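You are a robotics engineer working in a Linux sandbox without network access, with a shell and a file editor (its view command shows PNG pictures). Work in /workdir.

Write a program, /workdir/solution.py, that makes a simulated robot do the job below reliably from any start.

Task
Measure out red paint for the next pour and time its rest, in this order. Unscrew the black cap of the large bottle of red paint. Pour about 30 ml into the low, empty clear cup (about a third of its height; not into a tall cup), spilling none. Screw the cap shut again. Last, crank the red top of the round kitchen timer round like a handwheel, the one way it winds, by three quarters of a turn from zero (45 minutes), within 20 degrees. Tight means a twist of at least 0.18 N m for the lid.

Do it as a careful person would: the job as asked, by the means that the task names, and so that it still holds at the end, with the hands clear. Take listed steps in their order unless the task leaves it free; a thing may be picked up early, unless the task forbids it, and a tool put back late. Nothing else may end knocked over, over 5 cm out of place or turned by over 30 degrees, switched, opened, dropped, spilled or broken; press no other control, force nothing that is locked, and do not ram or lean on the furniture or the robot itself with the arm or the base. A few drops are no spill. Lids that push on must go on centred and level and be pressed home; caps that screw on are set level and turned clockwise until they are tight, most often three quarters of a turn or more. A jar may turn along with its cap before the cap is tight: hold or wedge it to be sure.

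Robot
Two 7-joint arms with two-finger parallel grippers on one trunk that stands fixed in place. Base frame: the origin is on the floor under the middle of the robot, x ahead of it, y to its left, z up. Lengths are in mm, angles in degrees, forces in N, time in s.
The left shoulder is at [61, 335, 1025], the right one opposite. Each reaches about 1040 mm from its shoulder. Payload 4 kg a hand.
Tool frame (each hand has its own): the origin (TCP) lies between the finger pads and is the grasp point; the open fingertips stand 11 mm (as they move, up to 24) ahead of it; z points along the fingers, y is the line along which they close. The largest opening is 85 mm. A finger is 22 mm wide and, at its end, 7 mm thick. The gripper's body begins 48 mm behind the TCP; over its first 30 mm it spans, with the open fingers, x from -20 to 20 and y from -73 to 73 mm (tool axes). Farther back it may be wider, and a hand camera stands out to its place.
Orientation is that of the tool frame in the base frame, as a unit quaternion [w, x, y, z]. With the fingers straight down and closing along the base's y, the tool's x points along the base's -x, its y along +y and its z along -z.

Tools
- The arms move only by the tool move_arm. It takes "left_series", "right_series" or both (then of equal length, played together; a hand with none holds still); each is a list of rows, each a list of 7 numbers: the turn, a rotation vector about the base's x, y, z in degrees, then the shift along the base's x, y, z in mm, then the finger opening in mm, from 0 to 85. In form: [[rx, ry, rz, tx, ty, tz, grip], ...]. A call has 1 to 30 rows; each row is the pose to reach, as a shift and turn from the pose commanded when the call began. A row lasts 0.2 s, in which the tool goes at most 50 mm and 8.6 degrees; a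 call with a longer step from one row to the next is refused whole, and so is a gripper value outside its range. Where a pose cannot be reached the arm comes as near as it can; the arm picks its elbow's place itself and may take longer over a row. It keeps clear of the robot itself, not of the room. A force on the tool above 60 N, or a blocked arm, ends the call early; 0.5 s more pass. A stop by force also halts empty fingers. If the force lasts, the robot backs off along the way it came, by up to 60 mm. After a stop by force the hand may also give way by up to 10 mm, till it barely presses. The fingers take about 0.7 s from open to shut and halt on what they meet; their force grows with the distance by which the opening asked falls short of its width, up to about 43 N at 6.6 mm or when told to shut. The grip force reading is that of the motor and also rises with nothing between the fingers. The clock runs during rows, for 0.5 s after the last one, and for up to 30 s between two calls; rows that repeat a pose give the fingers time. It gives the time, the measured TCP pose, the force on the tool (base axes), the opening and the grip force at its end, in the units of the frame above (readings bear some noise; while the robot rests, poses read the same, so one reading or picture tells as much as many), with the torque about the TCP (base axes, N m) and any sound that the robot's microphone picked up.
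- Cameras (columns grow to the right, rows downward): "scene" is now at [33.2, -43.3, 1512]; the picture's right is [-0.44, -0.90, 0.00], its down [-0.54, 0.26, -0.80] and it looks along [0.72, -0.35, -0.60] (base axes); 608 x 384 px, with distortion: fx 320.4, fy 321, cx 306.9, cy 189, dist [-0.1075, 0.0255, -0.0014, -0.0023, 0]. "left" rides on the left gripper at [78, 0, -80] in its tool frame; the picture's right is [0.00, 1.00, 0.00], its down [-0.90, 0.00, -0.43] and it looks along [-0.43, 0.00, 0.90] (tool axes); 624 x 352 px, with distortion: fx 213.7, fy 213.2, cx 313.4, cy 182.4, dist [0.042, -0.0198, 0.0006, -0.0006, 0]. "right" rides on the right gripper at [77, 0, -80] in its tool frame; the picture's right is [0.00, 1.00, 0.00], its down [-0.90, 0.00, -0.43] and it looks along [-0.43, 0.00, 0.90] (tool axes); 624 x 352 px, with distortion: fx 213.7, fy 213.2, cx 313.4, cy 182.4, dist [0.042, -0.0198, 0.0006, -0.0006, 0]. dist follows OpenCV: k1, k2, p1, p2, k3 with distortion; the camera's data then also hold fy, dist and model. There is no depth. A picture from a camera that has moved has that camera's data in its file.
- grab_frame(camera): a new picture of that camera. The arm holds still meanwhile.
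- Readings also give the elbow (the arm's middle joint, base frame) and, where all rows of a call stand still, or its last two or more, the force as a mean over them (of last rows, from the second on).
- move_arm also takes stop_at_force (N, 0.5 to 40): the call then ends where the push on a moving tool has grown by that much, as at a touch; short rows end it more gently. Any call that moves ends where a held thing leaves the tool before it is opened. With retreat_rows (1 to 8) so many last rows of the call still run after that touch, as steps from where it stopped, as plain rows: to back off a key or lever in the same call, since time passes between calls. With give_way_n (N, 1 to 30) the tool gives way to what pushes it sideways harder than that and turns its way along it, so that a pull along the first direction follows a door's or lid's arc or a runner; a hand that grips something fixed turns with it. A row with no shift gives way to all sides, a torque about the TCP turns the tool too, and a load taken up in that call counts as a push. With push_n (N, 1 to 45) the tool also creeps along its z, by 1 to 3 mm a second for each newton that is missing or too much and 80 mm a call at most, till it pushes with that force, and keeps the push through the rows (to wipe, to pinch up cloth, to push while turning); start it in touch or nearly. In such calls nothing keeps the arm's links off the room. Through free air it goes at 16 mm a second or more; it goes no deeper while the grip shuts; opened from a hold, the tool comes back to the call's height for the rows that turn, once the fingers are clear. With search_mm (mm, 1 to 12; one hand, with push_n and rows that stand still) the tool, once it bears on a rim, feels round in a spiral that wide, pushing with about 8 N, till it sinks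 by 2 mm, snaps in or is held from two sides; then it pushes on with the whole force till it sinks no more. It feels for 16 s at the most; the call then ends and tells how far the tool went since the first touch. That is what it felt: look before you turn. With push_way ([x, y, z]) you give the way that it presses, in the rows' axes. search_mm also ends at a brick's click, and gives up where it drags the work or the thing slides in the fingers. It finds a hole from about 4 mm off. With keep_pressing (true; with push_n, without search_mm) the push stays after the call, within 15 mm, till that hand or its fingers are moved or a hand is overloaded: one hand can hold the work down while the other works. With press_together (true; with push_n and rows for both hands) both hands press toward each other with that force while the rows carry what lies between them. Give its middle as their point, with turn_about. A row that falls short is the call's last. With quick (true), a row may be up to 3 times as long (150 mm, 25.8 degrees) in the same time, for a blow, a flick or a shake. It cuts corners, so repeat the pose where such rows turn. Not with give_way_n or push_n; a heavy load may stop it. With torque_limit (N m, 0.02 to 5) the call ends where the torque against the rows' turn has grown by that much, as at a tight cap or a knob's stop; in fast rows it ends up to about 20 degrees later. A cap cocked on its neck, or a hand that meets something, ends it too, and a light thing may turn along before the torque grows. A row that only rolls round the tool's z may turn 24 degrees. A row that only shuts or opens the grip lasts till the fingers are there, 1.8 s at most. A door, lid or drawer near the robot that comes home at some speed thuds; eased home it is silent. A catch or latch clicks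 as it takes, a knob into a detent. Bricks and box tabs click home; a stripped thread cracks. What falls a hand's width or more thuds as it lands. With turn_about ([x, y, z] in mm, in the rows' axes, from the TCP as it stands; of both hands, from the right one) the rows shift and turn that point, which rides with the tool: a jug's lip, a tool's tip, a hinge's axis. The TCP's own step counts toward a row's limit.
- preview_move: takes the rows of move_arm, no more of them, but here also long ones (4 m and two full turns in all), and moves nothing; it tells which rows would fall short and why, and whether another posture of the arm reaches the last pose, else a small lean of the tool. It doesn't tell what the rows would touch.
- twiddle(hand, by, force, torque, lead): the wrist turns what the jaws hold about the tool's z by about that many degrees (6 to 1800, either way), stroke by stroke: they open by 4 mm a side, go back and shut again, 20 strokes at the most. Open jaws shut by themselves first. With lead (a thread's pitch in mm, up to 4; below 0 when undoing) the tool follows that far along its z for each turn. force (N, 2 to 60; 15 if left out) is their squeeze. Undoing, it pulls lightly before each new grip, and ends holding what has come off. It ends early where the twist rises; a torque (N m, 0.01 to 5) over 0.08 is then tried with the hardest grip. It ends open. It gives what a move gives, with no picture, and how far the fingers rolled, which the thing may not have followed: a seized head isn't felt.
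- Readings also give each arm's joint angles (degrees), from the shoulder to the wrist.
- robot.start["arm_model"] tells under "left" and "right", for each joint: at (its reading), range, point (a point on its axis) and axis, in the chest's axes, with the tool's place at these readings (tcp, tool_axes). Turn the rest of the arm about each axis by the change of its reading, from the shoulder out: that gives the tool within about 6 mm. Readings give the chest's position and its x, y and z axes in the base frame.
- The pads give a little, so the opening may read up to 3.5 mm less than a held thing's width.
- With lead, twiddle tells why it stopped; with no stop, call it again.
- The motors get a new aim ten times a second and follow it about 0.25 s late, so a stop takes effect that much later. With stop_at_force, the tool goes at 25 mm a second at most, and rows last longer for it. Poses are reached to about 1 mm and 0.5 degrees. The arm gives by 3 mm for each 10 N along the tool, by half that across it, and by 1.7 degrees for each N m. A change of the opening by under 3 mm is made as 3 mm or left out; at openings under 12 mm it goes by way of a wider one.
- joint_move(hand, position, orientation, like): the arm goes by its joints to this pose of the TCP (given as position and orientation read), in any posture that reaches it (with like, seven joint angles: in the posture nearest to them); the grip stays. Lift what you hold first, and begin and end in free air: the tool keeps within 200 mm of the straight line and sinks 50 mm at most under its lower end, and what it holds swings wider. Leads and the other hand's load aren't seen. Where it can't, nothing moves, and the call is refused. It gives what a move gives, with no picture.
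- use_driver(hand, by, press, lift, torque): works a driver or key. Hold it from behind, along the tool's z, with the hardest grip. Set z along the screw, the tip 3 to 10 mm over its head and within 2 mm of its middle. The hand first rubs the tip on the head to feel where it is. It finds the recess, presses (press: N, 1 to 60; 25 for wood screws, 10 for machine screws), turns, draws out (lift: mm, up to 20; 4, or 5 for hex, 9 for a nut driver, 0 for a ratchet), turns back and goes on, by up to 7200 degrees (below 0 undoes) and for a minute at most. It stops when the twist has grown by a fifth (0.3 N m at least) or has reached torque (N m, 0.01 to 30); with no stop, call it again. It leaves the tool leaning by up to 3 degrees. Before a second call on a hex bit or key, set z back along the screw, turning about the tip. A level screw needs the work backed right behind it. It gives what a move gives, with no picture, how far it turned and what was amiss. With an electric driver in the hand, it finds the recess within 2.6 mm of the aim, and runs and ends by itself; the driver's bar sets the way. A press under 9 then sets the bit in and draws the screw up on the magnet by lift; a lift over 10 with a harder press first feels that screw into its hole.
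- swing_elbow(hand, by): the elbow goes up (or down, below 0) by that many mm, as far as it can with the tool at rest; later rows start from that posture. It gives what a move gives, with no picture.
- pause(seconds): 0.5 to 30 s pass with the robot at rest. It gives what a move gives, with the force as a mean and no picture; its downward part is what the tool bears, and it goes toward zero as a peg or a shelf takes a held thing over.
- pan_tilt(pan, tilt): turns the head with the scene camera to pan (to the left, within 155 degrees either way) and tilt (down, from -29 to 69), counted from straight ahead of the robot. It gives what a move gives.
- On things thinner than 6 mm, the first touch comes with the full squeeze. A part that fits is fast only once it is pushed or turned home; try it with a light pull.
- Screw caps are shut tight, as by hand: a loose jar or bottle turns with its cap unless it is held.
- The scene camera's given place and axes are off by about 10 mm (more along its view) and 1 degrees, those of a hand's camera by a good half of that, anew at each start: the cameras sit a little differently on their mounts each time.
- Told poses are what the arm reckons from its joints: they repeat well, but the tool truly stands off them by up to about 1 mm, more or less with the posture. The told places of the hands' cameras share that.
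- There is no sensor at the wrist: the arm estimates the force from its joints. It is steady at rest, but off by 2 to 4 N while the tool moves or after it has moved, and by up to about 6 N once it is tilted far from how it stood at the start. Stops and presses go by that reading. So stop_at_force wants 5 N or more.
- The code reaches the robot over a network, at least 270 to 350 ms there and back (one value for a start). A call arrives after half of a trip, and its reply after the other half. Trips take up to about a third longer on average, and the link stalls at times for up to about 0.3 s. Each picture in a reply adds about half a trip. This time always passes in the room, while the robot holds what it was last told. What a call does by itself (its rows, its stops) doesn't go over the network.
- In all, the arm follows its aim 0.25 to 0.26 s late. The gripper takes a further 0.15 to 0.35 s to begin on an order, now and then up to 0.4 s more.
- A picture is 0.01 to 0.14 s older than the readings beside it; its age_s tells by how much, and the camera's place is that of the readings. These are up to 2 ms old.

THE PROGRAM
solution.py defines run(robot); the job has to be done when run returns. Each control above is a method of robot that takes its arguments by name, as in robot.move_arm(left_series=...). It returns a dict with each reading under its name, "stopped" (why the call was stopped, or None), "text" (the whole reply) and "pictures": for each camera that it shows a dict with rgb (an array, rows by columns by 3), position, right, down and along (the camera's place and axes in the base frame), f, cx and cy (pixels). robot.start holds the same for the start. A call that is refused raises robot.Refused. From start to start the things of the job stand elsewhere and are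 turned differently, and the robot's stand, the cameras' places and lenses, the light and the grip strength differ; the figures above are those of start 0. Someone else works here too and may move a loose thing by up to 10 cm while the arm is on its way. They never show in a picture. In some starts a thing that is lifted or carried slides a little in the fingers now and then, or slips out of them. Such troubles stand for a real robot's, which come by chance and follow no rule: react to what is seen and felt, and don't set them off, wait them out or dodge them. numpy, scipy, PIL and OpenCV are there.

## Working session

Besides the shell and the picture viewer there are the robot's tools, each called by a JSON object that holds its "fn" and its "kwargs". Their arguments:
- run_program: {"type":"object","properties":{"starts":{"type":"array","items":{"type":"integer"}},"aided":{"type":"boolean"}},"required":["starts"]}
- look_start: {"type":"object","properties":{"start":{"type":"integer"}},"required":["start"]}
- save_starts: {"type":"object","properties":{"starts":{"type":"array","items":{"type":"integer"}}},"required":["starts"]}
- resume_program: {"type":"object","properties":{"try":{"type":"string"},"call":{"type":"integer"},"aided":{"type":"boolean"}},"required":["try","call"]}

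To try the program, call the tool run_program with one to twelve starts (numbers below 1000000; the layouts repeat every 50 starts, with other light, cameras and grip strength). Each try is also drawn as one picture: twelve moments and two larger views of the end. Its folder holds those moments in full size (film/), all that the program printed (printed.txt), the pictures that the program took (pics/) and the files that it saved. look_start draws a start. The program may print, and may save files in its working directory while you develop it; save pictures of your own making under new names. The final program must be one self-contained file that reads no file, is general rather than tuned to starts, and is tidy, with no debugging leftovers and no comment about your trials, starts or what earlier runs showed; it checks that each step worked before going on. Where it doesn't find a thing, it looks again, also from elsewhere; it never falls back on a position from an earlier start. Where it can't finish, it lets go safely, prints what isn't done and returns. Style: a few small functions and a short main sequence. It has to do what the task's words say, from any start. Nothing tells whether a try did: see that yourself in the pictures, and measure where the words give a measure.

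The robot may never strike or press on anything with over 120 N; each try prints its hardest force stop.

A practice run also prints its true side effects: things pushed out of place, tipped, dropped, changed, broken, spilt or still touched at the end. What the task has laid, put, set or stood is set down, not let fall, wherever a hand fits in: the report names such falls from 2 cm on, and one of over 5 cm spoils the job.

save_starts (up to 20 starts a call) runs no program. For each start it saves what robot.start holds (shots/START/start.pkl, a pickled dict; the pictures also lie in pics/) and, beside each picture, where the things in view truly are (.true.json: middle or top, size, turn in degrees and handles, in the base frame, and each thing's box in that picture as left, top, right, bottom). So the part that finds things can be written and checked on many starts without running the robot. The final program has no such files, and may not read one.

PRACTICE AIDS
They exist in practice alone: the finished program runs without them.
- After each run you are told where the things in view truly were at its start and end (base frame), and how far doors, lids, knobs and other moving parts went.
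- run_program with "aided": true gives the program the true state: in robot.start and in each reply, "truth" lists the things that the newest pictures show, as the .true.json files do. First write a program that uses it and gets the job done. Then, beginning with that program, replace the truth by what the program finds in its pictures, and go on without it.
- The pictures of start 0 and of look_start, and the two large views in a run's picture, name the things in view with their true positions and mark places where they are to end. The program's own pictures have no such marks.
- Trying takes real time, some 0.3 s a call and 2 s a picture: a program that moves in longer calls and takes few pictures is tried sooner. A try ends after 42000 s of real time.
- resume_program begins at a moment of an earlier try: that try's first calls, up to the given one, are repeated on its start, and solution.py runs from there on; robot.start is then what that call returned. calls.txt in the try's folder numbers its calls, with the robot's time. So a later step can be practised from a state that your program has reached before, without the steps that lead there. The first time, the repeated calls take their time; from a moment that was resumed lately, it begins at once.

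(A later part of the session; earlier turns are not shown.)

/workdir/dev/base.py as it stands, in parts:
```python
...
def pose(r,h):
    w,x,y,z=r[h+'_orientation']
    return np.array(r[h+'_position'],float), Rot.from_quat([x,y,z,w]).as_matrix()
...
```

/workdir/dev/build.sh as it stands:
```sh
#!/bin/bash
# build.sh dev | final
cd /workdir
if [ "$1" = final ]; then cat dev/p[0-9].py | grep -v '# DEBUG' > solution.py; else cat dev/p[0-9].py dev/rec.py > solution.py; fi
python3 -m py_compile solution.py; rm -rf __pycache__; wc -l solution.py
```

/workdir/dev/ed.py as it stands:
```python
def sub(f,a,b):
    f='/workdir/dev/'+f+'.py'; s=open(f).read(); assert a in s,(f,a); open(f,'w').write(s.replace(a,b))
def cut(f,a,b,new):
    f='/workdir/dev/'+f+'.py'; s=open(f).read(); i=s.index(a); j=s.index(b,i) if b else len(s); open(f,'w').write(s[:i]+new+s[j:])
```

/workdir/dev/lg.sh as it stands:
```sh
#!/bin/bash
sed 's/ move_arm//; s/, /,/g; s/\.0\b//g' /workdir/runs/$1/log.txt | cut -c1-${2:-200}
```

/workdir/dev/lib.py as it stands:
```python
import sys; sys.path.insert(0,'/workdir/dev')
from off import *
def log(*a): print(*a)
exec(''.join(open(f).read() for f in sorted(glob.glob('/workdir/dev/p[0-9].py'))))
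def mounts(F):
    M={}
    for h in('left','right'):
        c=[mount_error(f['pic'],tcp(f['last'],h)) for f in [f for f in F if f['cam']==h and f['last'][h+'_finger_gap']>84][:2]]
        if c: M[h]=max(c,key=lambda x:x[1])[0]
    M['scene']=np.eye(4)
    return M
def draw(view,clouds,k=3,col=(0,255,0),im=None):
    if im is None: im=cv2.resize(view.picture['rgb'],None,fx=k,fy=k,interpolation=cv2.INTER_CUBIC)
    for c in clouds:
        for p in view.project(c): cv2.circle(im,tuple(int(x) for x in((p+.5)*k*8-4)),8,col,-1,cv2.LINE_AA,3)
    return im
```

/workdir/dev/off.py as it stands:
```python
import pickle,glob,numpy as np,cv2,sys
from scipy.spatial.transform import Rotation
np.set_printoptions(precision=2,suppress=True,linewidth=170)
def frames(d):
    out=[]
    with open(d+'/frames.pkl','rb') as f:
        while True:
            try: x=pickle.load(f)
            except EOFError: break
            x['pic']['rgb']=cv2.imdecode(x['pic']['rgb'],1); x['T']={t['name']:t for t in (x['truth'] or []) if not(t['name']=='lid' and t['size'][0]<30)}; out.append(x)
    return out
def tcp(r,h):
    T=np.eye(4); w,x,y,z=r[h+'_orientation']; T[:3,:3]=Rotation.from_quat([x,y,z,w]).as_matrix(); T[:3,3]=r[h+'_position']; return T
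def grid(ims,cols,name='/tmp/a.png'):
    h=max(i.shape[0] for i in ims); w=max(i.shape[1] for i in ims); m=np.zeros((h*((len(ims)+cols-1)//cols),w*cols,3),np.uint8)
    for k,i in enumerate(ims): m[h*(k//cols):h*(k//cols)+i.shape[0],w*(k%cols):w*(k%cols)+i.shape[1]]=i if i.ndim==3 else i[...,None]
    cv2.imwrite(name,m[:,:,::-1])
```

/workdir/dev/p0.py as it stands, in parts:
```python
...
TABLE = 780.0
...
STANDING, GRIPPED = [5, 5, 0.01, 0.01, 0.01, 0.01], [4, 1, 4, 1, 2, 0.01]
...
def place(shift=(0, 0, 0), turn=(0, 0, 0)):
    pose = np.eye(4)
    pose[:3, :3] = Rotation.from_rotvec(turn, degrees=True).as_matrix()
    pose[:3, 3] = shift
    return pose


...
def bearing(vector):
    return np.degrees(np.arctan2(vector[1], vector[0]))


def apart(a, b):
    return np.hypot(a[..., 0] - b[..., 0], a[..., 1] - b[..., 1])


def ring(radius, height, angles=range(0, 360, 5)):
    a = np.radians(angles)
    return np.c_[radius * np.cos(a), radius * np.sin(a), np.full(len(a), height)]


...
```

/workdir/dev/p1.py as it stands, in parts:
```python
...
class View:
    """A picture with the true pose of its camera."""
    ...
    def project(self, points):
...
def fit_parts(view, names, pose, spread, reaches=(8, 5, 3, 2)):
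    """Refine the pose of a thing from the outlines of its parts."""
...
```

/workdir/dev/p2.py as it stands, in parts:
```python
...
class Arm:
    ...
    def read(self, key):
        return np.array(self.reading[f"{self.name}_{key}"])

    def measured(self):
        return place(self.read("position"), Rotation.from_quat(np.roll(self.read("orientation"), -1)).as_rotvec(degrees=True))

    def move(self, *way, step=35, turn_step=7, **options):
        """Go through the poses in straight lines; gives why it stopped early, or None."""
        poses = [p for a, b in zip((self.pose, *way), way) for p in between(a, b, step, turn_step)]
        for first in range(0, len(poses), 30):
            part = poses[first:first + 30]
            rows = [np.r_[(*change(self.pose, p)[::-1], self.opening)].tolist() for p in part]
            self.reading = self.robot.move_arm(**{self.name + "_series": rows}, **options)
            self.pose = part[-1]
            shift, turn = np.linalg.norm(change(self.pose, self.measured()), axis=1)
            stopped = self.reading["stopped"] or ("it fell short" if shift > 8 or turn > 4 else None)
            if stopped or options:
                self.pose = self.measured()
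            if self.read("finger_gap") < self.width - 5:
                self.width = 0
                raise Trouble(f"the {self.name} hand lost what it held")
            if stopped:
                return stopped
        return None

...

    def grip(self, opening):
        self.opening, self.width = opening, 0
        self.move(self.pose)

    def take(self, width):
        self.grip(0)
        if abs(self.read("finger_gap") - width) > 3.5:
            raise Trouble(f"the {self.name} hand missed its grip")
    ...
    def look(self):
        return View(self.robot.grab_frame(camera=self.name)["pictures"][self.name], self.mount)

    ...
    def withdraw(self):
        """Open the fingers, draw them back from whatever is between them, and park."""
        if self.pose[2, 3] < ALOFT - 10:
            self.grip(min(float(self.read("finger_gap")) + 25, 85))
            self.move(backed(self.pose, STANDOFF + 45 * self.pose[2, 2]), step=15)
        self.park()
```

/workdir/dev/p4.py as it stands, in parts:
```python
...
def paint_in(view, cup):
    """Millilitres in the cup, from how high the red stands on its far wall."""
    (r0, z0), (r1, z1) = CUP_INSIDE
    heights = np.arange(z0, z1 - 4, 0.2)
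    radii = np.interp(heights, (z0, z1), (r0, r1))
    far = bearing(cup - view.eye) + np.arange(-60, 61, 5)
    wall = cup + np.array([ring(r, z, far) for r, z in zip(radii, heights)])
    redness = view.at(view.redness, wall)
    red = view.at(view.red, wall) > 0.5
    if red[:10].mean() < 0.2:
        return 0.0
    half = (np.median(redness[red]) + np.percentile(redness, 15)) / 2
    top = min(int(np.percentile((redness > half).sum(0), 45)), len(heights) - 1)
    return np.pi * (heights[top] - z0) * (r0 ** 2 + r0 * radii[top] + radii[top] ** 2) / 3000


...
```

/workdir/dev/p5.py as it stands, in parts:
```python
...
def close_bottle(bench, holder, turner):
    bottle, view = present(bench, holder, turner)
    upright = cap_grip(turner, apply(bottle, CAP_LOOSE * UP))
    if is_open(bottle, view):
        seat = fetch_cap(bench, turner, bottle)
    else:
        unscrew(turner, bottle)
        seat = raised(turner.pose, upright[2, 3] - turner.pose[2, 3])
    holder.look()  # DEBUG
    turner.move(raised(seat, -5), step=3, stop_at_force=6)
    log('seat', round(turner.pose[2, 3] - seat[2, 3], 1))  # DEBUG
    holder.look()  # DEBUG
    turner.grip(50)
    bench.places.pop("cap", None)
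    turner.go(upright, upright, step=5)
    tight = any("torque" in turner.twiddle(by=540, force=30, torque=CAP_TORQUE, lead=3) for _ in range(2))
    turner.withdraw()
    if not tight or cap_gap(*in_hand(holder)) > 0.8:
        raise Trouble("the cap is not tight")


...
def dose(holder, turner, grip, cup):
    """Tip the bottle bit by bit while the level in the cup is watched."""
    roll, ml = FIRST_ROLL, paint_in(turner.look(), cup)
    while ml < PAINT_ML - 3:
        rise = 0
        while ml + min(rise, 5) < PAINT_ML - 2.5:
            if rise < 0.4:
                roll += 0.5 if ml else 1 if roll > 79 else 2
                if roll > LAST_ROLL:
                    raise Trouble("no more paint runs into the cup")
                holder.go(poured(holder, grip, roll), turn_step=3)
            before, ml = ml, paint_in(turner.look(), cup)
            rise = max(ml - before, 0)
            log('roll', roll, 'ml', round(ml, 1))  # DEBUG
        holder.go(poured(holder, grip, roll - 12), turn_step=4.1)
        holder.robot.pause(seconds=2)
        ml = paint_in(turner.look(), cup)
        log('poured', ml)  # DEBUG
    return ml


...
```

```bash
cd /workdir && cat dev/x1.py; cat > /tmp/e.py <<'EOF'
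import sys; sys.path.insert(0,'/workdir/dev')
from ed import *
sub('p4','''    """Millilitres in the cup, from how high the red stands on its far wall."""''','''    """Millilitres in the cup, from how high the red stands on its far wall; the first of the stream counts as 1."""''')
sub('p4','''        return 0.0
    half''','''        return float(red.any(1).mean() > 0.25)
    half''')
sub('p5','min(rise, 5)','min(rise, 8)')
sub('p5','''        ml = paint_in(turner.look(), cup)
        log('poured''','''        roll, ml = roll - 1.5, paint_in(turner.look(), cup)
        log('poured''')
sub('p5','''    holder.look()  # DEBUG
    turner.grip(50)''','''    if turner.pose[2, 3] > seat[2, 3] + 5:
        turner.move(turner.pose, turner.pose, push_n=8, search_mm=5, push_way=[0, 0, -1])
        log('seat', round(turner.pose[2, 3] - seat[2, 3], 1))  # DEBUG
    holder.look()  # DEBUG
    turner.grip(50)''')
EOF
python3 /tmp/e.py; dev/build.sh dev; cat > /tmp/t.py <<'EOF'
exec(open('dev/lib.py').read())
L=pickle.load(open('dev/lay.pkl','rb'))
for d in sorted(glob.glob('runs/01[89]_*'))+sorted(glob.glob('runs/020*')):
    F=frames(d); M=mounts(F); s=int(d.split('start')[1]); e,P=L[s]
    V=[View(f['pic'],M[f['cam']]) for f in F if f['who']=='pour>dose>look']
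    cup=fit_parts(V[0],['rim'],place(P['cup']),STANDING,(4,3,2))[0][:3,3]
    print(d,[round(float(paint_in(v,cup)),1) for v in V][10:24])
print([(s,int(apart(P['timer'],np.array([61,-335])))) for s,(e,P) in enumerate(L)])
EOF
python3 /tmp/t.py; grep -n -E '^#12[2-6]' runs/020_start6/log.txt | cut -c1-120; sed -n '120,128p' runs/020_start6/calls.txt | cut -c1-100
```

```text
def run(robot):
    bench, arms = Bench(), (Arm(robot, "left"), Arm(robot, "right"))
    T = {t['name']: t for t in robot.start['truth']}
    c = np.array([*T['dial']['centre'][:2], TABLE])
    bench.edge = (0, 640); bench.places = {'timer': c, 'cup': np.array([0, 0, 0.])}
    arm = arms[1]
    arms[0].go(place(np.array([480, 400, 1080]) - arms[0].pose[:3, 3]) @ arms[0].pose)
    first, pitch0 = plan_strokes(bench, arm)[1]
    dial = c + DIAL_HEIGHT * UP
    arm.travel(backed(aim(dial, first, 35), 80))
    arm.look()
    def tr(n): return ([t for t in arm.reading['truth'] if t['name'] == n] + [{}])[0]
    def st(w): log('S', w, 'tip', apply(arm.measured(), [-9, 0, 19]).round(1), 'F', arm.read('ft_force'), 'gap', arm.read('finger_gap'), tr('dial')['centre'], tr('dial')['now'], tr('kitchen timer').get('yaw'), tr('kitchen timer').get('tilt'), arm.reading['stopped'], arm.reading['time'])
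    for pitch, opening in ((35, 46), (pitch0, 46), (pitch0, 50), (35, 50), (50, 36)):
        c = tr('dial')['centre'] if arm.reading['time'] > 30 else c
        dial = np.array([c[0], c[1], TABLE + 58])
        arm.opening = opening
        at = lambda h: aim(dial, h, pitch) @ place((9, 0, -19))
        way = -UP - 0.25 * ring(1, 0, [bearing(dial - arm.shoulder)])[0]
        arm.go(raised(at(first), 25), step=15)
        arm.go(raised(at(first), 3), step=8)
        st(f'{pitch} {opening}')
        arm.move(*[arm.pose] * 10, push_n=35, push_way=way.tolist())
        st('pushed')
        arm.pose = raised(at(first), 3)
        before = arm.measured()
        arm.move(*[raised(at(first - a), 3) for a in range(5, 71, 5)], push_n=35, push_way=way.tolist())
        st('turned %.1f' % change(before, arm.measured())[1][2])
        arm.move(place(-25 * way) @ arm.pose, step=10)
        st('eased')
        arm.grip(70)
        st('opened')
        arm.move(place(-50 * way) @ arm.pose, step=10)
        arm.pose = arm.measured()
        st('up')
970 solution.py
runs/018_start2 [0.0, 0.0, 0.0, 0.0, 8.9, 10.5, 13.0, 13.5, 13.5, 13.9, 13.9, 16.0, 16.4, 16.0]
runs/018_start3 [0.0, 0.0, 0.0, 0.0, 0.0, 0.0, 1.0, 16.4, 18.2, 19.0, 20.8, 22.6, 24.0, 24.9]
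runs/018_start4 [0.0, 0.0, 0.0, 0.0, 0.0, 0.0, 0.0, 17.3, 19.0, 19.5, 21.3, 21.7, 26.3, 29.6]
runs/018_start5 [0.0, 0.0, 0.0, 0.0, 0.0, 11.8, 13.5, 13.5, 16.4, 15.6, 18.6, 19.5, 21.3, 21.7]
runs/018_start6 [0.0, 0.0, 0.0, 0.0, 0.0, 12.6, 14.7, 15.1, 15.6, 16.0, 16.4, 17.7, 18.6, 18.6]
runs/018_start7 [0.0, 0.0, 0.0, 0.0, 0.0, 0.0, 9.7, 14.3, 13.5, 16.4, 17.7, 20.4, 20.8, 20.4]
runs/019_start2 [0.0, 0.0, 0.0, 0.0, 0.0, 0.0, 10.1, 16.9, 20.8, 23.5, 27.2, 31.5]
runs/020_start1 [0.0, 0.0, 0.0, 11.4, 13.0, 12.2, 16.0, 16.0, 17.7, 19.5, 20.8, 19.9, 22.6, 23.1]
runs/020_start2 [0.0, 0.0, 0.0, 0.0, 0.0, 0.0, 1.0, 24.0, 30.6]
runs/020_start6 [0.0, 0.0, 0.0, 0.0, 0.0, 0.0, 7.3, 14.7, 17.7, 21.3, 24.0, 26.3, 29.6]
runs/020_start7 [0.0, 0.0, 0.0, 0.0, 0.0, 0.0, 6.9, 14.3, 19.5, 21.7, 24.0, 26.8, 32.0]
[(0, 660), (1, 735), (2, 821), (3, 726), (4, 799), (5, 744), (6, 607), (7, 751), (8, 726), (9, 642), (10, 780), (11, 841), (12, 783), (13, 859), (14, 655), (15, 655), (16, 829), (17, 846), (18, 724), (19, 821), (20, 624), (21, 818), (22, 840), (23, 717), (24, 636), (25, 641), (26, 641), (27, 695), (28, 671), (29, 653)]
174:#123 t=233.0 close_bottle>present>close_on_bottle move_arm left p=[675.7, -159.4, 849.2] F=[0.7, -0.3, -0.4] T=[0.38
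175:#124 t=235.0 close_bottle>present>close_on_bottle>take>grip move_arm left p=[675.5, -159.5, 848.1] F=[0.4, -0.6, -0.
176:#124   truth large p [677, -159, 854] y179.0 t0 
178:#126 t=237.1 close_bottle>fetch_cap>travel move_arm right p=[535.0, -425.9, 1019.6] F=[-2.9, -1.1, 0.0] T=[0.18, -0.
120 229.1 s move_arm
121 231.4 s move_arm
122 231.8 s grab_frame
123 233.0 s move_arm
124 235.0 s move_arm
125 235.3 s grab_frame
126 237.1 s move_arm
127 242.9 s joint_move
128 244.7 s move_arm
```

```bash
cd /workdir && grep -h 'as much as' runs/020_start6/log.txt | cut -c150-600; cat > /tmp/e.py <<'EOF'
import sys; sys.path.insert(0,'/workdir/dev')
from ed import *
sub('p2','''    def grip(self, opening):
        self.opening, self.width = opening, 0
        self.move(self.pose)

    def take(self, width):
        self.grip(0)
''','''    def open(self, opening):
        self.opening, self.width = opening, 0
        self.move(self.pose)
        self.pose = self.measured()

    def take(self, width):
        self.opening = 0
        self.move(self.pose)
''')
sub('p2','self.grip(min','self.open(min')
sub('p2','if stopped or options:','if stopped or "push_n" in options:')
sub('p5','.grip(','.open(')
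EOF
python3 /tmp/e.py; dev/build.sh dev
```

```text
stopped in row 6 (right hand): the force on the tool changed by as much as was asked; the commanded pose now lies on the row's line, as far along as the tool got
972 solution.py
```

{"fn": "run_program", "kwargs": {"starts": [0,5,6,8,9,10,11,12], "aided": true}}

```text
start 0: the program ran to its end; ended at 451 s after 217 calls; force stops 0; side effects: none; picture: runs/021_start0/film.png
truly, at the start (base frame, mm): large paint bottle middle [870.0, 73.0, 854.0], turned -131.0 degrees; clean paint cup middle [684.0, -329.0, 802.0], turned -29.0 degrees; dial middle [700.0, -502.0, 828.0], turned to 0.0 degrees (shut 0.0, open 355.0)
truly, at the end (base frame, mm): large paint bottle middle [874.0, 75.0, 854.0], turned -129.0 degrees; clean paint cup middle [684.0, -329.0, 802.0], turned -29.0 degrees; dial middle [702.0, -503.0, 828.0], turned to 277.7 degrees (shut 0.0, open 355.0); kitchen timer middle [702.0, -503.0, 797.0], turned 20.0 degrees
truly, parts that move: dial turns from 0 (shut) to 355 (open) degrees: 0 at the start, 0 to 279.3 on the way, 277.7 at the end
The cup holds about 29 ml.

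start 5: the program ran to its end; ended at 507 s after 231 calls; force stops 0; side effects: none; picture: runs/021_start5/film.png
truly, at the start (base frame, mm): large paint bottle middle [904.0, 416.0, 854.0], turned -49.0 degrees; clean paint cup middle [918.0, -35.0, 802.0], turned 51.0 degrees; dial middle [802.0, -258.0, 828.0], turned to 0.0 degrees (shut 0.0, open 355.0)
truly, at the end (base frame, mm): large paint bottle middle [908.0, 418.0, 854.0], turned -57.0 degrees; clean paint cup middle [918.0, -35.0, 802.0], turned 51.0 degrees; dial middle [821.0, -248.0, 828.0], turned to 322.4 degrees (shut 0.0, open 355.0); lid middle [908.0, 418.0, 921.0], turned -14.0 degrees; kitchen timer middle [821.0, -248.0, 797.0], turned -112.0 degrees
truly, parts that move: dial turns from 0 (shut) to 355 (open) degrees: 0 at the start, 0 to 324.1 on the way, 322.4 at the end
The cup holds about 30 ml.

start 6: the program ran to its end; ended at 458 s after 217 calls; force stops 0; side effects: none; picture: runs/021_start6/film.png
truly, at the start (base frame, mm): large paint bottle middle [809.0, 35.0, 854.0], turned -171.0 degrees; clean paint cup middle [800.0, -67.0, 802.0], turned -53.0 degrees; dial middle [665.0, -268.0, 828.0], turned to 0.0 degrees (shut 0.0, open 355.0); kitchen timer middle [665.0, -268.0, 797.0], turned -134.0 degrees; lid middle [809.0, 35.0, 921.0], turned -171.0 degrees
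truly, at the end (base frame, mm): large paint bottle middle [811.0, 39.0, 854.0], turned 176.0 degrees; clean paint cup middle [800.0, -67.0, 802.0], turned -53.0 degrees; dial middle [666.0, -269.0, 828.0], turned to 268.4 degrees (shut 0.0, open 355.0); kitchen timer middle [666.0, -269.0, 797.0], turned -134.0 degrees
truly, parts that move: dial turns from 0 (shut) to 355 (open) degrees: 0 at the start, 0 to 270.5 on the way, 268.4 at the end
The cup holds about 30 ml.

start 8: the program crashed; ended at 313 s after 133 calls; force stops 0; side effects: timer was pushed out of place; picture: runs/021_start8/film.png
truly, at the start (base frame, mm): large paint bottle middle [743.0, 2.0, 854.0], turned 102.0 degrees; clean paint cup middle [908.0, -303.0, 802.0], turned 75.0 degrees; dial middle [785.0, -389.0, 828.0], turned to 0.0 degrees (shut 0.0, open 355.0); lid middle [743.0, 2.0, 921.0], turned 102.0 degrees
truly, at the end (base frame, mm): large paint bottle middle [929.0, -376.0, 854.0], turned 77.0 degrees; clean paint cup middle [908.0, -303.0, 802.0], turned 75.0 degrees; dial middle [719.0, -391.0, 828.0], turned to 0.0 degrees (shut 0.0, open 355.0); kitchen timer middle [719.0, -391.0, 797.0], turned 151.0 degrees; silicone spatula middle [1085.0, -376.0, 834.0], turned 60.0 degrees; paint cup middle [1065.0, -410.0, 802.0], turned -95.0 degrees; lid middle [745.0, 400.0, 790.0], turned 97.0 degrees; silicone spatula middle [1157.0, -327.0, 836.0], turned 91.0 degrees; paint cup middle [1157.0, -371.0, 802.0], turned -95.0 degrees; tall mixing cup middle [1119.0, -550.0, 817.0], turned -95.0 degrees; tall mixing cup middle [1224.0, -549.0, 817.0], turned -95.0 degrees
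truly, parts that move: dial turns from 0 (shut) to 355 (open) degrees: 0 at the start, 0 to 0 on the way, 0 at the end; kitchen scale tare button slides from 0 (shut) to 2 (open) mm: -0 at the start, -0 to -0 on the way, -0 at the end
Trying to pour the paint: the bottle has slid in the fingers.
Trying to pour the paint: the bottle has slid in the fingers.
Traceback (most recent call last):
  File "solution.py", line 932, in run
    steps[0][1](bench, *arms)
    ~~~~~~~~~~~^^^^^^^^^^^^^^
  File "solution.py", line 863, in pour
    in_hand(holder)
    ~~~~~~~^^^^^^^^
  File "solution.py", line 653, in in_hand
    raise Trouble("the bottle has slid in the fingers")
<run_path>.Trouble: the bottle has slid in the fingers

During handling of the above exception, another exception occurred:

Traceback (most recent call last):
  File "solution.py", line 972, in run
    _run(_Rec(robot))
    ~~~~^^^^^^^^^^^^^
  File "solution.py", line 938, in run
    let_go(bench, *arms)
    ~~~~~~^^^^^^^^^^^^^^
  File "solution.py", line 916, in let_go
    holder.withdraw()
    ~~~~~~~~~~~~~~~^^
  File "solution.py", line 416, in withdraw
    self.park()
    ~~~~~~~~~^^
  File "solution.py", line 409, in park
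    self.travel(rest)
    ~~~~~~~~~~~^^^^^^
  File "solution.py", line 394, in travel
    self.go(up, *[up @ place(turn=-share * twist * UP) for share in (0.5, 1) if abs(twist) > 100])
    ~~~~~~~^^^^^^^^^^^^^^^^^^^^^^^^^^^^^^^^^^^^^^^^^^^^^^^^^^^^^^^^^^^^^^^^^^^^^^^^^^^^^^^^^^^^^^^
  File "solution.py", line 354, in go
    raise Trouble(f"the {self.name} arm stopped: {stopped}")
<run_path>.Trouble: the right arm stopped: it fell short

start 9: the program ran to its end; ended at 463 s after 218 calls; force stops 0; side effects: none; picture: runs/021_start9/film.png
truly, at the start (base frame, mm): large paint bottle middle [836.0, 182.0, 854.0], turned -148.0 degrees; clean paint cup middle [856.0, -84.0, 802.0], turned -129.0 degrees; dial middle [681.0, -504.0, 828.0], turned to 0.0 degrees (shut 0.0, open 355.0)
truly, at the end (base frame, mm): large paint bottle middle [841.0, 182.0, 854.0], turned -146.0 degrees; clean paint cup middle [856.0, -84.0, 802.0], turned -129.0 degrees; dial middle [683.0, -508.0, 828.0], turned to 281.4 degrees (shut 0.0, open 355.0); kitchen timer middle [683.0, -508.0, 797.0], turned 107.0 degrees; lid middle [841.0, 182.0, 921.0], turned -85.0 degrees
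truly, parts that move: dial turns from 0 (shut) to 355 (open) degrees: 0 at the start, 0 to 283 on the way, 281.4 at the end
The cup holds about 29 ml.

start 10: the program ran to its end; ended at 499 s after 252 calls; force stops 0; side effects: none; picture: runs/021_start10/film.png
truly, at the start (base frame, mm): large paint bottle middle [773.0, 333.0, 854.0], turned 110.0 degrees; clean paint cup middle [635.0, -138.0, 802.0], turned 47.0 degrees; dial middle [810.0, -117.0, 828.0], turned to 0.0 degrees (shut 0.0, open 355.0)
truly, at the end (base frame, mm): large paint bottle middle [772.0, 337.0, 854.0], turned 101.0 degrees; clean paint cup middle [635.0, -138.0, 802.0], turned 47.0 degrees; dial middle [821.0, -112.0, 828.0], turned to 260.2 degrees (shut 0.0, open 355.0); lid middle [772.0, 337.0, 921.0], turned -167.0 degrees
truly, parts that move: dial turns from 0 (shut) to 355 (open) degrees: 0 at the start, 0 to 262.3 on the way, 260.2 at the end
The cup holds about 40 ml.

start 11: the program ran to its end; ended at 440 s after 178 calls; force stops 0; side effects: none; picture: runs/021_start11/film.png
truly, at the start (base frame, mm): large paint bottle middle [793.0, 133.0, 854.0], turned -14.0 degrees; clean paint cup middle [882.0, -133.0, 802.0], turned 108.0 degrees; dial middle [809.0, 50.0, 828.0], turned to 0.0 degrees (shut 0.0, open 355.0); lid middle [793.0, 133.0, 921.0], turned -14.0 degrees
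truly, at the end (base frame, mm): large paint bottle middle [793.0, 133.0, 854.0], turned -14.0 degrees; clean paint cup middle [882.0, -133.0, 802.0], turned 108.0 degrees; dial middle [809.0, 50.0, 828.0], turned to 0.0 degrees (shut 0.0, open 355.0); lid middle [793.0, 133.0, 921.0], turned -14.0 degrees
truly, parts that move: dial turns from 0 (shut) to 355 (open) degrees: 0 at the start, 0 to 0 on the way, 0 at the end
Trying to unscrew the cap: the bottle is no longer where it was.
Trying to unscrew the cap: the bottle is no longer where it was.
Trying to unscrew the cap: the bottle is no longer where it was.
Trying to unscrew the cap: the bottle is no longer where it was.
Trying to unscrew the cap: the bottle is no longer where it was.
Trying to unscrew the cap: the bottle is no longer where it was.
Trying to unscrew the cap: the bottle is no longer where it was.
Trying to unscrew the cap: the bottle is no longer where it was.
Trying to unscrew the cap: the bottle is no longer where it was.
Trying to unscrew the cap: the bottle is no longer where it was.
Not done: unscrew the cap, pour the paint, screw the cap shut, put the bottle back, wind the timer

start 12: the program ran to its end; ended at 444 s after 216 calls; force stops 0; side effects: none; picture: runs/021_start12/film.png
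truly, at the start (base frame, mm): large paint bottle middle [630.0, 83.0, 854.0], turned 38.0 degrees; clean paint cup middle [813.0, -9.0, 802.0], turned 152.0 degrees; dial middle [824.0, -157.0, 828.0], turned to 0.0 degrees (shut 0.0, open 355.0); lid middle [630.0, 83.0, 921.0], turned 38.0 degrees
truly, at the end (base frame, mm): large paint bottle middle [632.0, 81.0, 854.0], turned 30.0 degrees; clean paint cup middle [813.0, -9.0, 802.0], turned 152.0 degrees; dial middle [830.0, -158.0, 828.0], turned to 271.6 degrees (shut 0.0, open 355.0); lid middle [632.0, 81.0, 921.0], turned 121.0 degrees
truly, parts that move: dial turns from 0 (shut) to 355 (open) degrees: 0 at the start, 0 to 273.5 on the way, 271.6 at the end
The cup holds about 31 ml.
```

```bash
cd /workdir && python3 dev/sum.py runs/021_start{0,5,6,8,9,10,12} | grep -v 'arm was blocked' | cut -c1-330; python3 dev/sum.py runs/021_start11 | head -3 | cut -c1-250
```

```text
== runs/021_start0
 survey [[(bo 1.0) (ti 0.98) (cu 0.98)]]
 locate bot:0.81/0.95 bot:0.89/0.95 cup:0.97/0.99 cup:0.97/0.99 cap:0.64/0.99 tim:1.0/0.99 tim:1.0/0.99 tim:1.0/0.99 tim:1.0/0.99 tim:1.0/0.99 tim:1.0/0.99 tim:1.0/0.99
 slid 0.83:-0.1 0.82:-0. 0.94:-0. 0.93:-0.4 0.93:1.7 0.94:1.9 0.93:2.5 0.93:2.7 0.93:2.7 0.88:3.2 0.87:2.4 0.81:2.1 0.82:2.3 0.86:2.8 0.87:2.5 0.88:5.3 0.75:4.8 0.74:4.7 0.68*12:5.5 0.68*12:5.2
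 dose 85:13.5 85:13.9 85:15.1 85:16.0 85:15.6 85.5:18.6 85.5:19.0 85.5:21.3 85.5:21.3 86.0:24.0 86.0:24.0 86.5:26.8 | [29.1] seat ['13.2', '-1.0'] gap ['[-0.2 -0.4 -0.3]']
  #43 ttle>unscrew><genexpr>>twiddle  rolled: -350.0 / strokes: 3 / st: it has come off 
  #138 close_bottle  st in row 6 (right hand): the force on the tool changed by as much as was asked; the commanded pose now lies 
  #139 close_bottle  the right tool went since the first touch: [-2.3,0.7,-14.3] / st in row 2 (right hand): it sank and bears aga
  #143 close_bottle><genexpr>>twiddle  rolled: 270.0 / strokes: 4 / st: torque asked for
  #190 wind_timer>crank  st in row 3 (right hand): the held thing left the tool; the commanded pose is now the measured one
  #208 wind_timer>crank  st in row 2 (right hand): the held thing left the tool; the commanded pose is now the measured one
 wound 0.0 67.1 133.9 200.7 257.1 280.9
== runs/021_start5
 survey [[(ti 1.0) (cu 0.87) (bo 0.97)]]
 locate bot:0.69/0.93 bot:0.79/0.95 cup:0.99/0.99 cup:0.95/0.99 cap:0.72/0.99 tim:1.0/0.99 tim:0.96/0.99 tim:0.96/0.99 tim:0.96/0.99 tim:0.96/0.99 tim:0.96/0.99 tim:0.96/0.99
 slid 0.89:-0. 0.88:-0.1 0.86:0.6 0.81:2.2 0.79:1.2 0.92:1.4 0.92:1.7 0.93:1.1 0.9:2.3 0.88:2.4 0.88:2. 0.88:1.7 0.92:1.7 0.92:2.4 0.95:2.2 0.94:3.7 0.78:2.9 0.8:3.7 0.83:3. 0.85:3.1
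 dose 83:2.3 83:2.3 83.5:10.5 83.5:11.4 83.5:12.6 83.5:12.2 84.0:13.5 84.0:13.5 84.5:15.1 84.5:15.6 84.5:15.6 85.0:16.9 85.0:18.2 85.0:18.6 85.0:19.0 85.0:19.5 85.0:19.9 85.0:20.8 85.0:20.8 85.5:22.2 85.5:22.6 85.5:24.4 85.5:24.0 86.0:25.8 | [30.1] seat ['-5.0'] gap ['[0.2 0. 0.1]']
  #44 ttle>unscrew><genexpr>>twiddle  rolled: -330.0 / strokes: 3 / st: it has come off 
  #156 close_bottle><genexpr>>twiddle  rolled: 250.0 / strokes: 4 / st: torque asked for
 wound 0.6 64.3 106.8 134.2 202.9 267.5
== runs/021_start6
 survey [[(ti 1.0) (bo 0.95) (cu 0.93)]]
 locate bot:0.77/0.95 bot:0.91/0.93 cup:0.99/0.99 cup:0.98/0.99 cap:0.86/0.99 tim:1.0/0.99 tim:1.0/0.99 tim:1.0/0.99 tim:1.0/0.99 tim:1.0/0.99 tim:1.0/0.99 tim:1.0/0.99
 slid 0.77:-1. 0.74:-0.4 0.77:-0.9 0.75:1.8 0.74:0.5 0.94:0.6 0.94:0.3 0.89:0.3 0.91:0.8 0.75:-0.2 0.73:0.7 0.83:0.1 0.82:-0.4 0.86:0.5 0.85:2.1 0.87:0.9 0.76:0.6 0.76:0.3 0.74:0.1 0.75:-0.3
 dose 85:12.6 85:13.5 85:13.9 85:16.4 85:16.0 85.5:18.6 85.5:18.6 86.0:20.8 86.0:21.7 86.0:21.7 86.5:24.4 86.5:26.8 | [29.6] seat ['-5.0'] gap ['[0.1 -0.1 0.1]']
  #43 ttle>unscrew><genexpr>>twiddle  rolled: -350.0 / strokes: 3 / st: it has come off 
  #143 close_bottle><genexpr>>twiddle  rolled: 260.0 / strokes: 4 / st: torque asked for
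 wound 0.4 43.5 103.5 164.0 224.8 270.0
== runs/021_start8
 survey [[(ti 0.99) (cu 0.67) (bo 0.94)] [(bo 1.0) (cu 0.68) (ti 0.98)] [(ti 0.99) (ca 1.0) (cu 0.69) (bo 1.0)] [(ti 1.0) (ca 1.0) (cu 0.81) (bo 1.0)]]
 locate bot:0.68/0.86 bot:0.76/0.79 bot:0.76/0.85 bot:0.85/0.83 cup:0.9/0.9 cup:0.99/0.99
 slid 0.75:-0.9 0.74:-0.4 0.77:-0.8 0.8:-0.7 0.78:-0.1 0.74:0. 0.19*12:-12.4 0.73:-1.1 0.65*12:-5.8 0.71:-8.9 0.64*12:-12.2 0.67*12:-14.3
 dose  | [] seat [] gap []
  #57 ttle>unscrew><genexpr>>twiddle  rolled: -340.0 / strokes: 3 / st: it has come off 
  TROUBLE pour the paint the bottle has slid in the fingers
  #69 let_go>set_down  st in row 6 (right hand): the force on the tool changed by as much as was asked; the commanded pose now lies 
  TROUBLE pour the paint the bottle has slid in the fingers
 wound 
== runs/021_start9
 survey [[(bo 0.93) (cu 0.93) (ti 1.0)]]
 locate bot:0.72/0.95 bot:0.84/0.89 cup:0.99/0.99 cup:0.96/0.99 cap:0.92/0.99 tim:1.0/0.99 tim:1.0/0.99 tim:1.0/0.99 tim:1.0/0.99 tim:1.0/0.99 tim:1.0/0.99 tim:1.0/0.99
 slid 0.8:-1. 0.83:-0.3 0.93:0.1 0.94:1.7 0.9:-0.7 0.91:-0.4 0.92:-0.6 0.88:-3. 0.91:-2.6 0.85:-2.5 0.83:-2.5 0.9:-3. 0.9:-3.2 0.87:-6.2 0.94:-4.7 0.87:0.2 0.92:-0.3 0.92:-0.8 0.7*2:-5.3 0.64*12:-4.1
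 dose 85:11.0 85:13.5 85:13.9 85:15.6 85:16.0 85:17.7 85:16.4 85.5:18.2 85.5:18.6 85.5:18.6 86.0:21.3 86.0:23.1 86.0:22.2 86.5:24.9 | [28.6] seat ['-0.7'] gap ['[0. -0.1 0.]']
  #43 ttle>unscrew><genexpr>>twiddle  rolled: -350.0 / strokes: 3 / st: it has come off 
  #140 close_bottle  st in row 10 (right hand): the force on the tool changed by as much as was asked; the commanded pose now lies
  #144 close_bottle><genexpr>>twiddle  rolled: 270.0 / strokes: 4 / st: torque asked for
  #173 wind_timer>crank  st in row 3 (right hand): the held thing left the tool; the commanded pose is now the measured one
  #182 wind_timer>crank  st in row 3 (right hand): the held thing left the tool; the commanded pose is now the measured one
  #200 wind_timer>crank  st in row 3 (right hand): the held thing left the tool; the commanded pose is now the measured one
 wound 0.0 52.4 116.0 174.5 236.6 269.2
== runs/021_start10
 survey [[(ti 0.94) (bo 0.97) (cu 0.99)]]
 locate bot:0.69/0.87 bot:0.75/0.83 cup:0.99/0.99 cup:0.99/0.99 cap:0.86/0.99 tim:1.0/0.99 tim:1.0/0.99 tim:1.0/0.99 tim:1.0/0.99 tim:1.0/0.99 tim:1.0/0.99 tim:1.0/0.99
 slid 0.81:-0.2 0.72:0.5 0.73:-0.9 0.76:-0. 0.77:2.1 0.77:2.3 0.78:1.6 0.77:3.3 0.8:2. 0.81:1.9 0.81:2. 0.66*12:2.2 0.66*12:2.3 0.69*12:2. 0.76:4.1 0.82:0.6 0.69*12:0.4 0.7*12:-0.3 0.69*12:0.5 0.73:0.5
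 dose 85:11.8 85:13.9 85:13.9 85.5:16.4 85.5:16.4 86.0:18.6 86.0:19.0 86.0:20.8 86.0:21.3 86.0:21.7 86.0:21.7 86.5:24.9 85.5:26.3 85.5:26.3 86.0:25.8 86.5:26.3 86.5:25.8 87.0:26.3 87.0:26.3 87.5:25.8 88.0:26.3 88.0:26.3 88.5:26.3 89.0:25.8 89.5:25.8 90.0:25.8 90.5:26.3 90.5:25.8 91.0:32.0 | [25.8, 40.0] seat ['13.1', '-1.1'] gap
  #44 ttle>unscrew><genexpr>>twiddle  rolled: -350.0 / strokes: 3 / st: it has come off 
  #172 close_bottle  st in row 6 (right hand): the force on the tool changed by as much as was asked; the commanded pose now lies 
  #177 close_bottle><genexpr>>twiddle  rolled: 270.0 / strokes: 4 / st: torque asked for
 wound 0.0 51.7 111.7 162.0 218.5 274.2
== runs/021_start12
 survey [[(ti 1.0) (cu 0.80) (bo 1.0)]]
 locate bot:0.78/0.84 bot:0.89/0.81 cup:1.0/0.99 cup:0.99/0.99 cap:0.87/0.99 tim:1.0/0.99 tim:1.0/0.99 tim:1.0/0.99 tim:0.99/0.99 tim:1.0/0.99 tim:0.99/0.99 tim:1.0/0.99
 slid 0.71:-1.6 0.66*12:-1. 0.7*3:-1.4 0.7*12:-0.4 0.67*12:-0.4 0.78:-0.5 0.73:-1. 0.74:-0.7 0.77:-0.4 0.7:-0.2 0.71:-0.5 0.71:-0.8 0.74:-0.5 0.75:-0.4 0.79:-0.9 0.75:-0.3 0.68*12:-0.4 0.69*12:-1.1 0.66*12:-1. 0.7*12:-1.
 dose 87:9.7 87:14.7 87:18.2 87:18.6 87:21.3 87:21.7 87:24.0 87:24.4 87:25.8 87:26.8 | [31.0] seat ['0.2'] gap ['[0.4 0.3 0.5]']
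  #43 ttle>unscrew><genexpr>>twiddle  rolled: -350.0 / strokes: 3 / st: it has come off 
  #138 close_bottle  st in row 10 (right hand): the force on the tool changed by as much as was asked; the commanded pose now lies
  #142 close_bottle><genexpr>>twiddle  rolled: 270.0 / strokes: 4 / st: torque asked for
 wound 0.5 67.1 134.9 199.2 254.5 274.2
== runs/021_start11
 survey [[(ti 0.99) (cu 0.93) (bo 0.81)] [(ti 0.98) (bo 0.82) (cu 1.0)] [(ti 1.0) (bo 0.80) (cu 0.93)] [(ti 0.98) (bo 0.81) (cu 1.0)] [(ti 1.0) (bo 0.83) (cu 0.98)] [(ti 0.99) (bo 0.86) (cu 0.99)] [(ti 1.0) (bo 0.83) (cu 0.99)] [(ti 0.97) (bo 0.83) (
 locate bot:0.36/0.84 bot:0.36/0.8 bot:0.36/0.78 bot:0.36/0.84 bot:0.38/0.83 bot:0.35/0.83 bot:0.36/0.83 bot:0.35/0.79 bot:0.37/0.75 bot:0.36/0.79
```

```bash
cd /workdir && for s in 5 9 10; do echo == $s; dev/lg.sh 021_start$s 200 | sed -n '/^scale/,$p' | grep -B1 -E '^scale|^wound' | grep -v -E '^--|^locate' | sed 's/; lid.*//'; done;  dev/lg.sh 021_start5 200 | grep -A1 'row 26' | cut -c1-150
```

```text
== 5
scale -20.9 385 -200.4 14.5
wound 0.6
#192   truth dial [820,-246,828] y t 60
scale -24.3 315 -200.1 13.9
wound 64.3
#201   truth dial [820,-247,828] y t 124.5
scale -7 68 -200.2 15.4
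wound 106.8
#210   truth dial [820,-247,828] y t 188.7
scale 25.8 420 -199.9 14.2
wound 134.2
#219   truth dial [820,-247,828] y t 255.9
scale 16.9 623 -200.1 17.1
wound 202.9
#228   truth dial [821,-248,828] y t 323.1
scale 12.5 684 -200 13.6
wound 267.5
== 9
scale 2.6 21 -113.2 0.8
wound 0
#179   truth dial [681,-506,828] y t 63.9
scale 10.2 293 -113.9 0.9
wound 52.4
scale 6.6 636 -224.6 0.7
wound 116
#197   truth dial [683,-508,828] y t 183.6
scale 8.1 338 -165.7 0.9
wound 174.5
#206   truth dial [683,-508,828] y t 246.8
scale 5.9 594 -176.6 0.9
wound 236.6
scale -26.6 943 -112.8 1.3
wound 269.2
== 10
scale -17.2 857 -226.1 1.5
wound 0
scale -8.9 608 -119.7 1.1
wound 51.7
#222   truth dial [823,-113,828] y t 98.8
scale -8.9 142 -121.2 0.7
wound 111.7
#231   truth dial [823,-112,828] y t 151.6
scale 0.8 674 -153 1.3
wound 162
scale 4.2 855 -118.8 1.5
wound 218.5
#249   truth dial [821,-112,828] y t 261.3
scale 8.5 412 -213.8 1.3
wound 274.2
#185 t=412.3 wind_timer>crank right p=[806.2,-237.9,855.9] F=[-2,-2.4,0.9] T=[-0.01,-0.11,0.25] gap=44.8 J=[45,69,33,86,-79,-38,18] stops so far: 1 / 
#185   truth dial [820,-246,828] y t 61.1
--
#194 t=431.6 wind_timer>crank right p=[805.4,-238.5,855.4] F=[-3.5,-2.8,1.4] T=[-0.07,-0.03,0.39] gap=46 J=[28,65,3,85,-67,-59,26] stops so far: 2 / s
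#194   truth dial [820,-247,828] y t 125.5; kitchen [820,-247,797] y-112 t0 
--
#203 t=450.6 wind_timer>crank right p=[805.7,-238.9,855.4] F=[-2.6,-0.8,1.4] T=[-0.39,-0.26,0.16] gap=46 J=[21,66,-9,85,-61,-67,30] stops so far: 3 / 
#203   truth dial [820,-247,828] y t 189.8
--
#212 t=469.8 wind_timer>crank right p=[804.2,-238.1,855.4] F=[-4.6,-1.7,0.4] T=[-0.16,-0.28,0.34] gap=46 J=[13,68,-23,84,-55,-76,36] stops so far: 4 /
#212   truth dial [820,-247,828] y t 257
--
#221 t=489.5 wind_timer>crank right p=[803.8,-238.5,855.3] F=[-3.3,-0.4,1.5] T=[-0.19,-0.12,0.14] gap=46 J=[5,74,-40,84,-45,-86,44] stops so far: 5 / 
#221   truth dial [821,-248,828] y t 324.1; kitchen [821,-248,797] y-112 t0 
```

```bash
cd /workdir && cat > dev/scales.py <<'EOF'
exec(open('/workdir/dev/lib.py').read())
import os,re
out=[]
for d in sorted(glob.glob('runs/0[12]*')):
    if int(d[5:8])<18 or not os.path.exists(d+'/frames.pkl'): continue
    F=frames(d); fs=[f for f in F if f['who']=='wind_timer>look']
    if not fs: continue
    M=mounts(F)
    for f in fs:
        if 'dial' not in f['T']: continue
        v=View(f['pic'],M[f['cam']]); t=f['T']['dial']
        p=fit_parts(v,['dome'],place([*t['centre'][:2],TABLE]),STANDING)[0][:3,3]
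        out.append(dict(d=d,n=f['n'],pic=f['pic'],M=M[f['cam']],p=p,now=t['now'],yaw=f['T'].get('kitchen timer',{}).get('yaw')))
pickle.dump(out,open('dev/scales.pkl','wb')); print(len(out))
EOF
python3 dev/scales.py; cat > /tmp/t.py <<'EOF'
exec(open('/workdir/dev/lib.py').read())
S=pickle.load(open('dev/scales.pkl','rb')); ims=[]
for s in S:
    if s['d'][5:] not in('021_start5','021_start9','021_start10'): continue
    v=View(s['pic'],s['M']); a=bearing(v.eye-s['p'])+np.arange(-75,75,0.36)
    px=v.project(s['p']+np.array([ring(30.5,z,a) for z in np.arange(56,22,-.2)])).astype(np.float32)
    im=cv2.remap(v.picture['rgb'],px[...,0],px[...,1],cv2.INTER_CUBIC)
    cv2.putText(im,f"{s['d'][9:]} {s['now']} y{s['yaw']} eye{bearing(v.eye-s['p']):.0f}",(5,15),0,.5,(255,255,255)); ims.append(im)
ims=[ims[6*j+i] for i in range(6) for j in range(3)]
grid(ims,3)
EOF
python3 /tmp/t.py
```

```text
78
```

View /tmp/a.png

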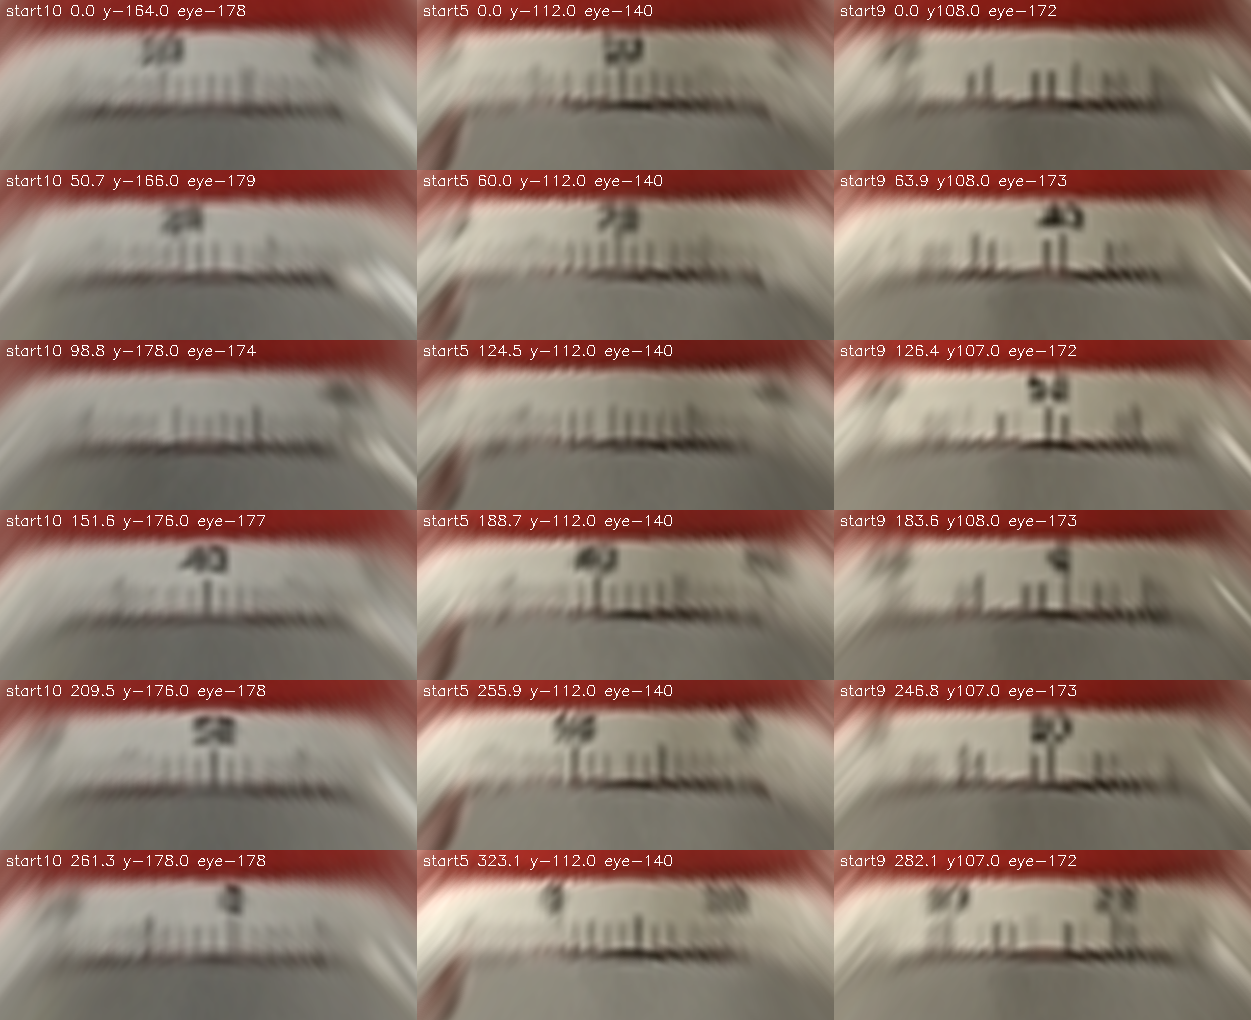

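```bash
cd /workdir && dev/lg.sh 021_start8 210 | sed -n '/^#66/,$p' | grep -v -E 'survey(>| )[lrp]|^mount' | sed 's/ T=\[[^]]*\]//'
```

```text
(no output)
```

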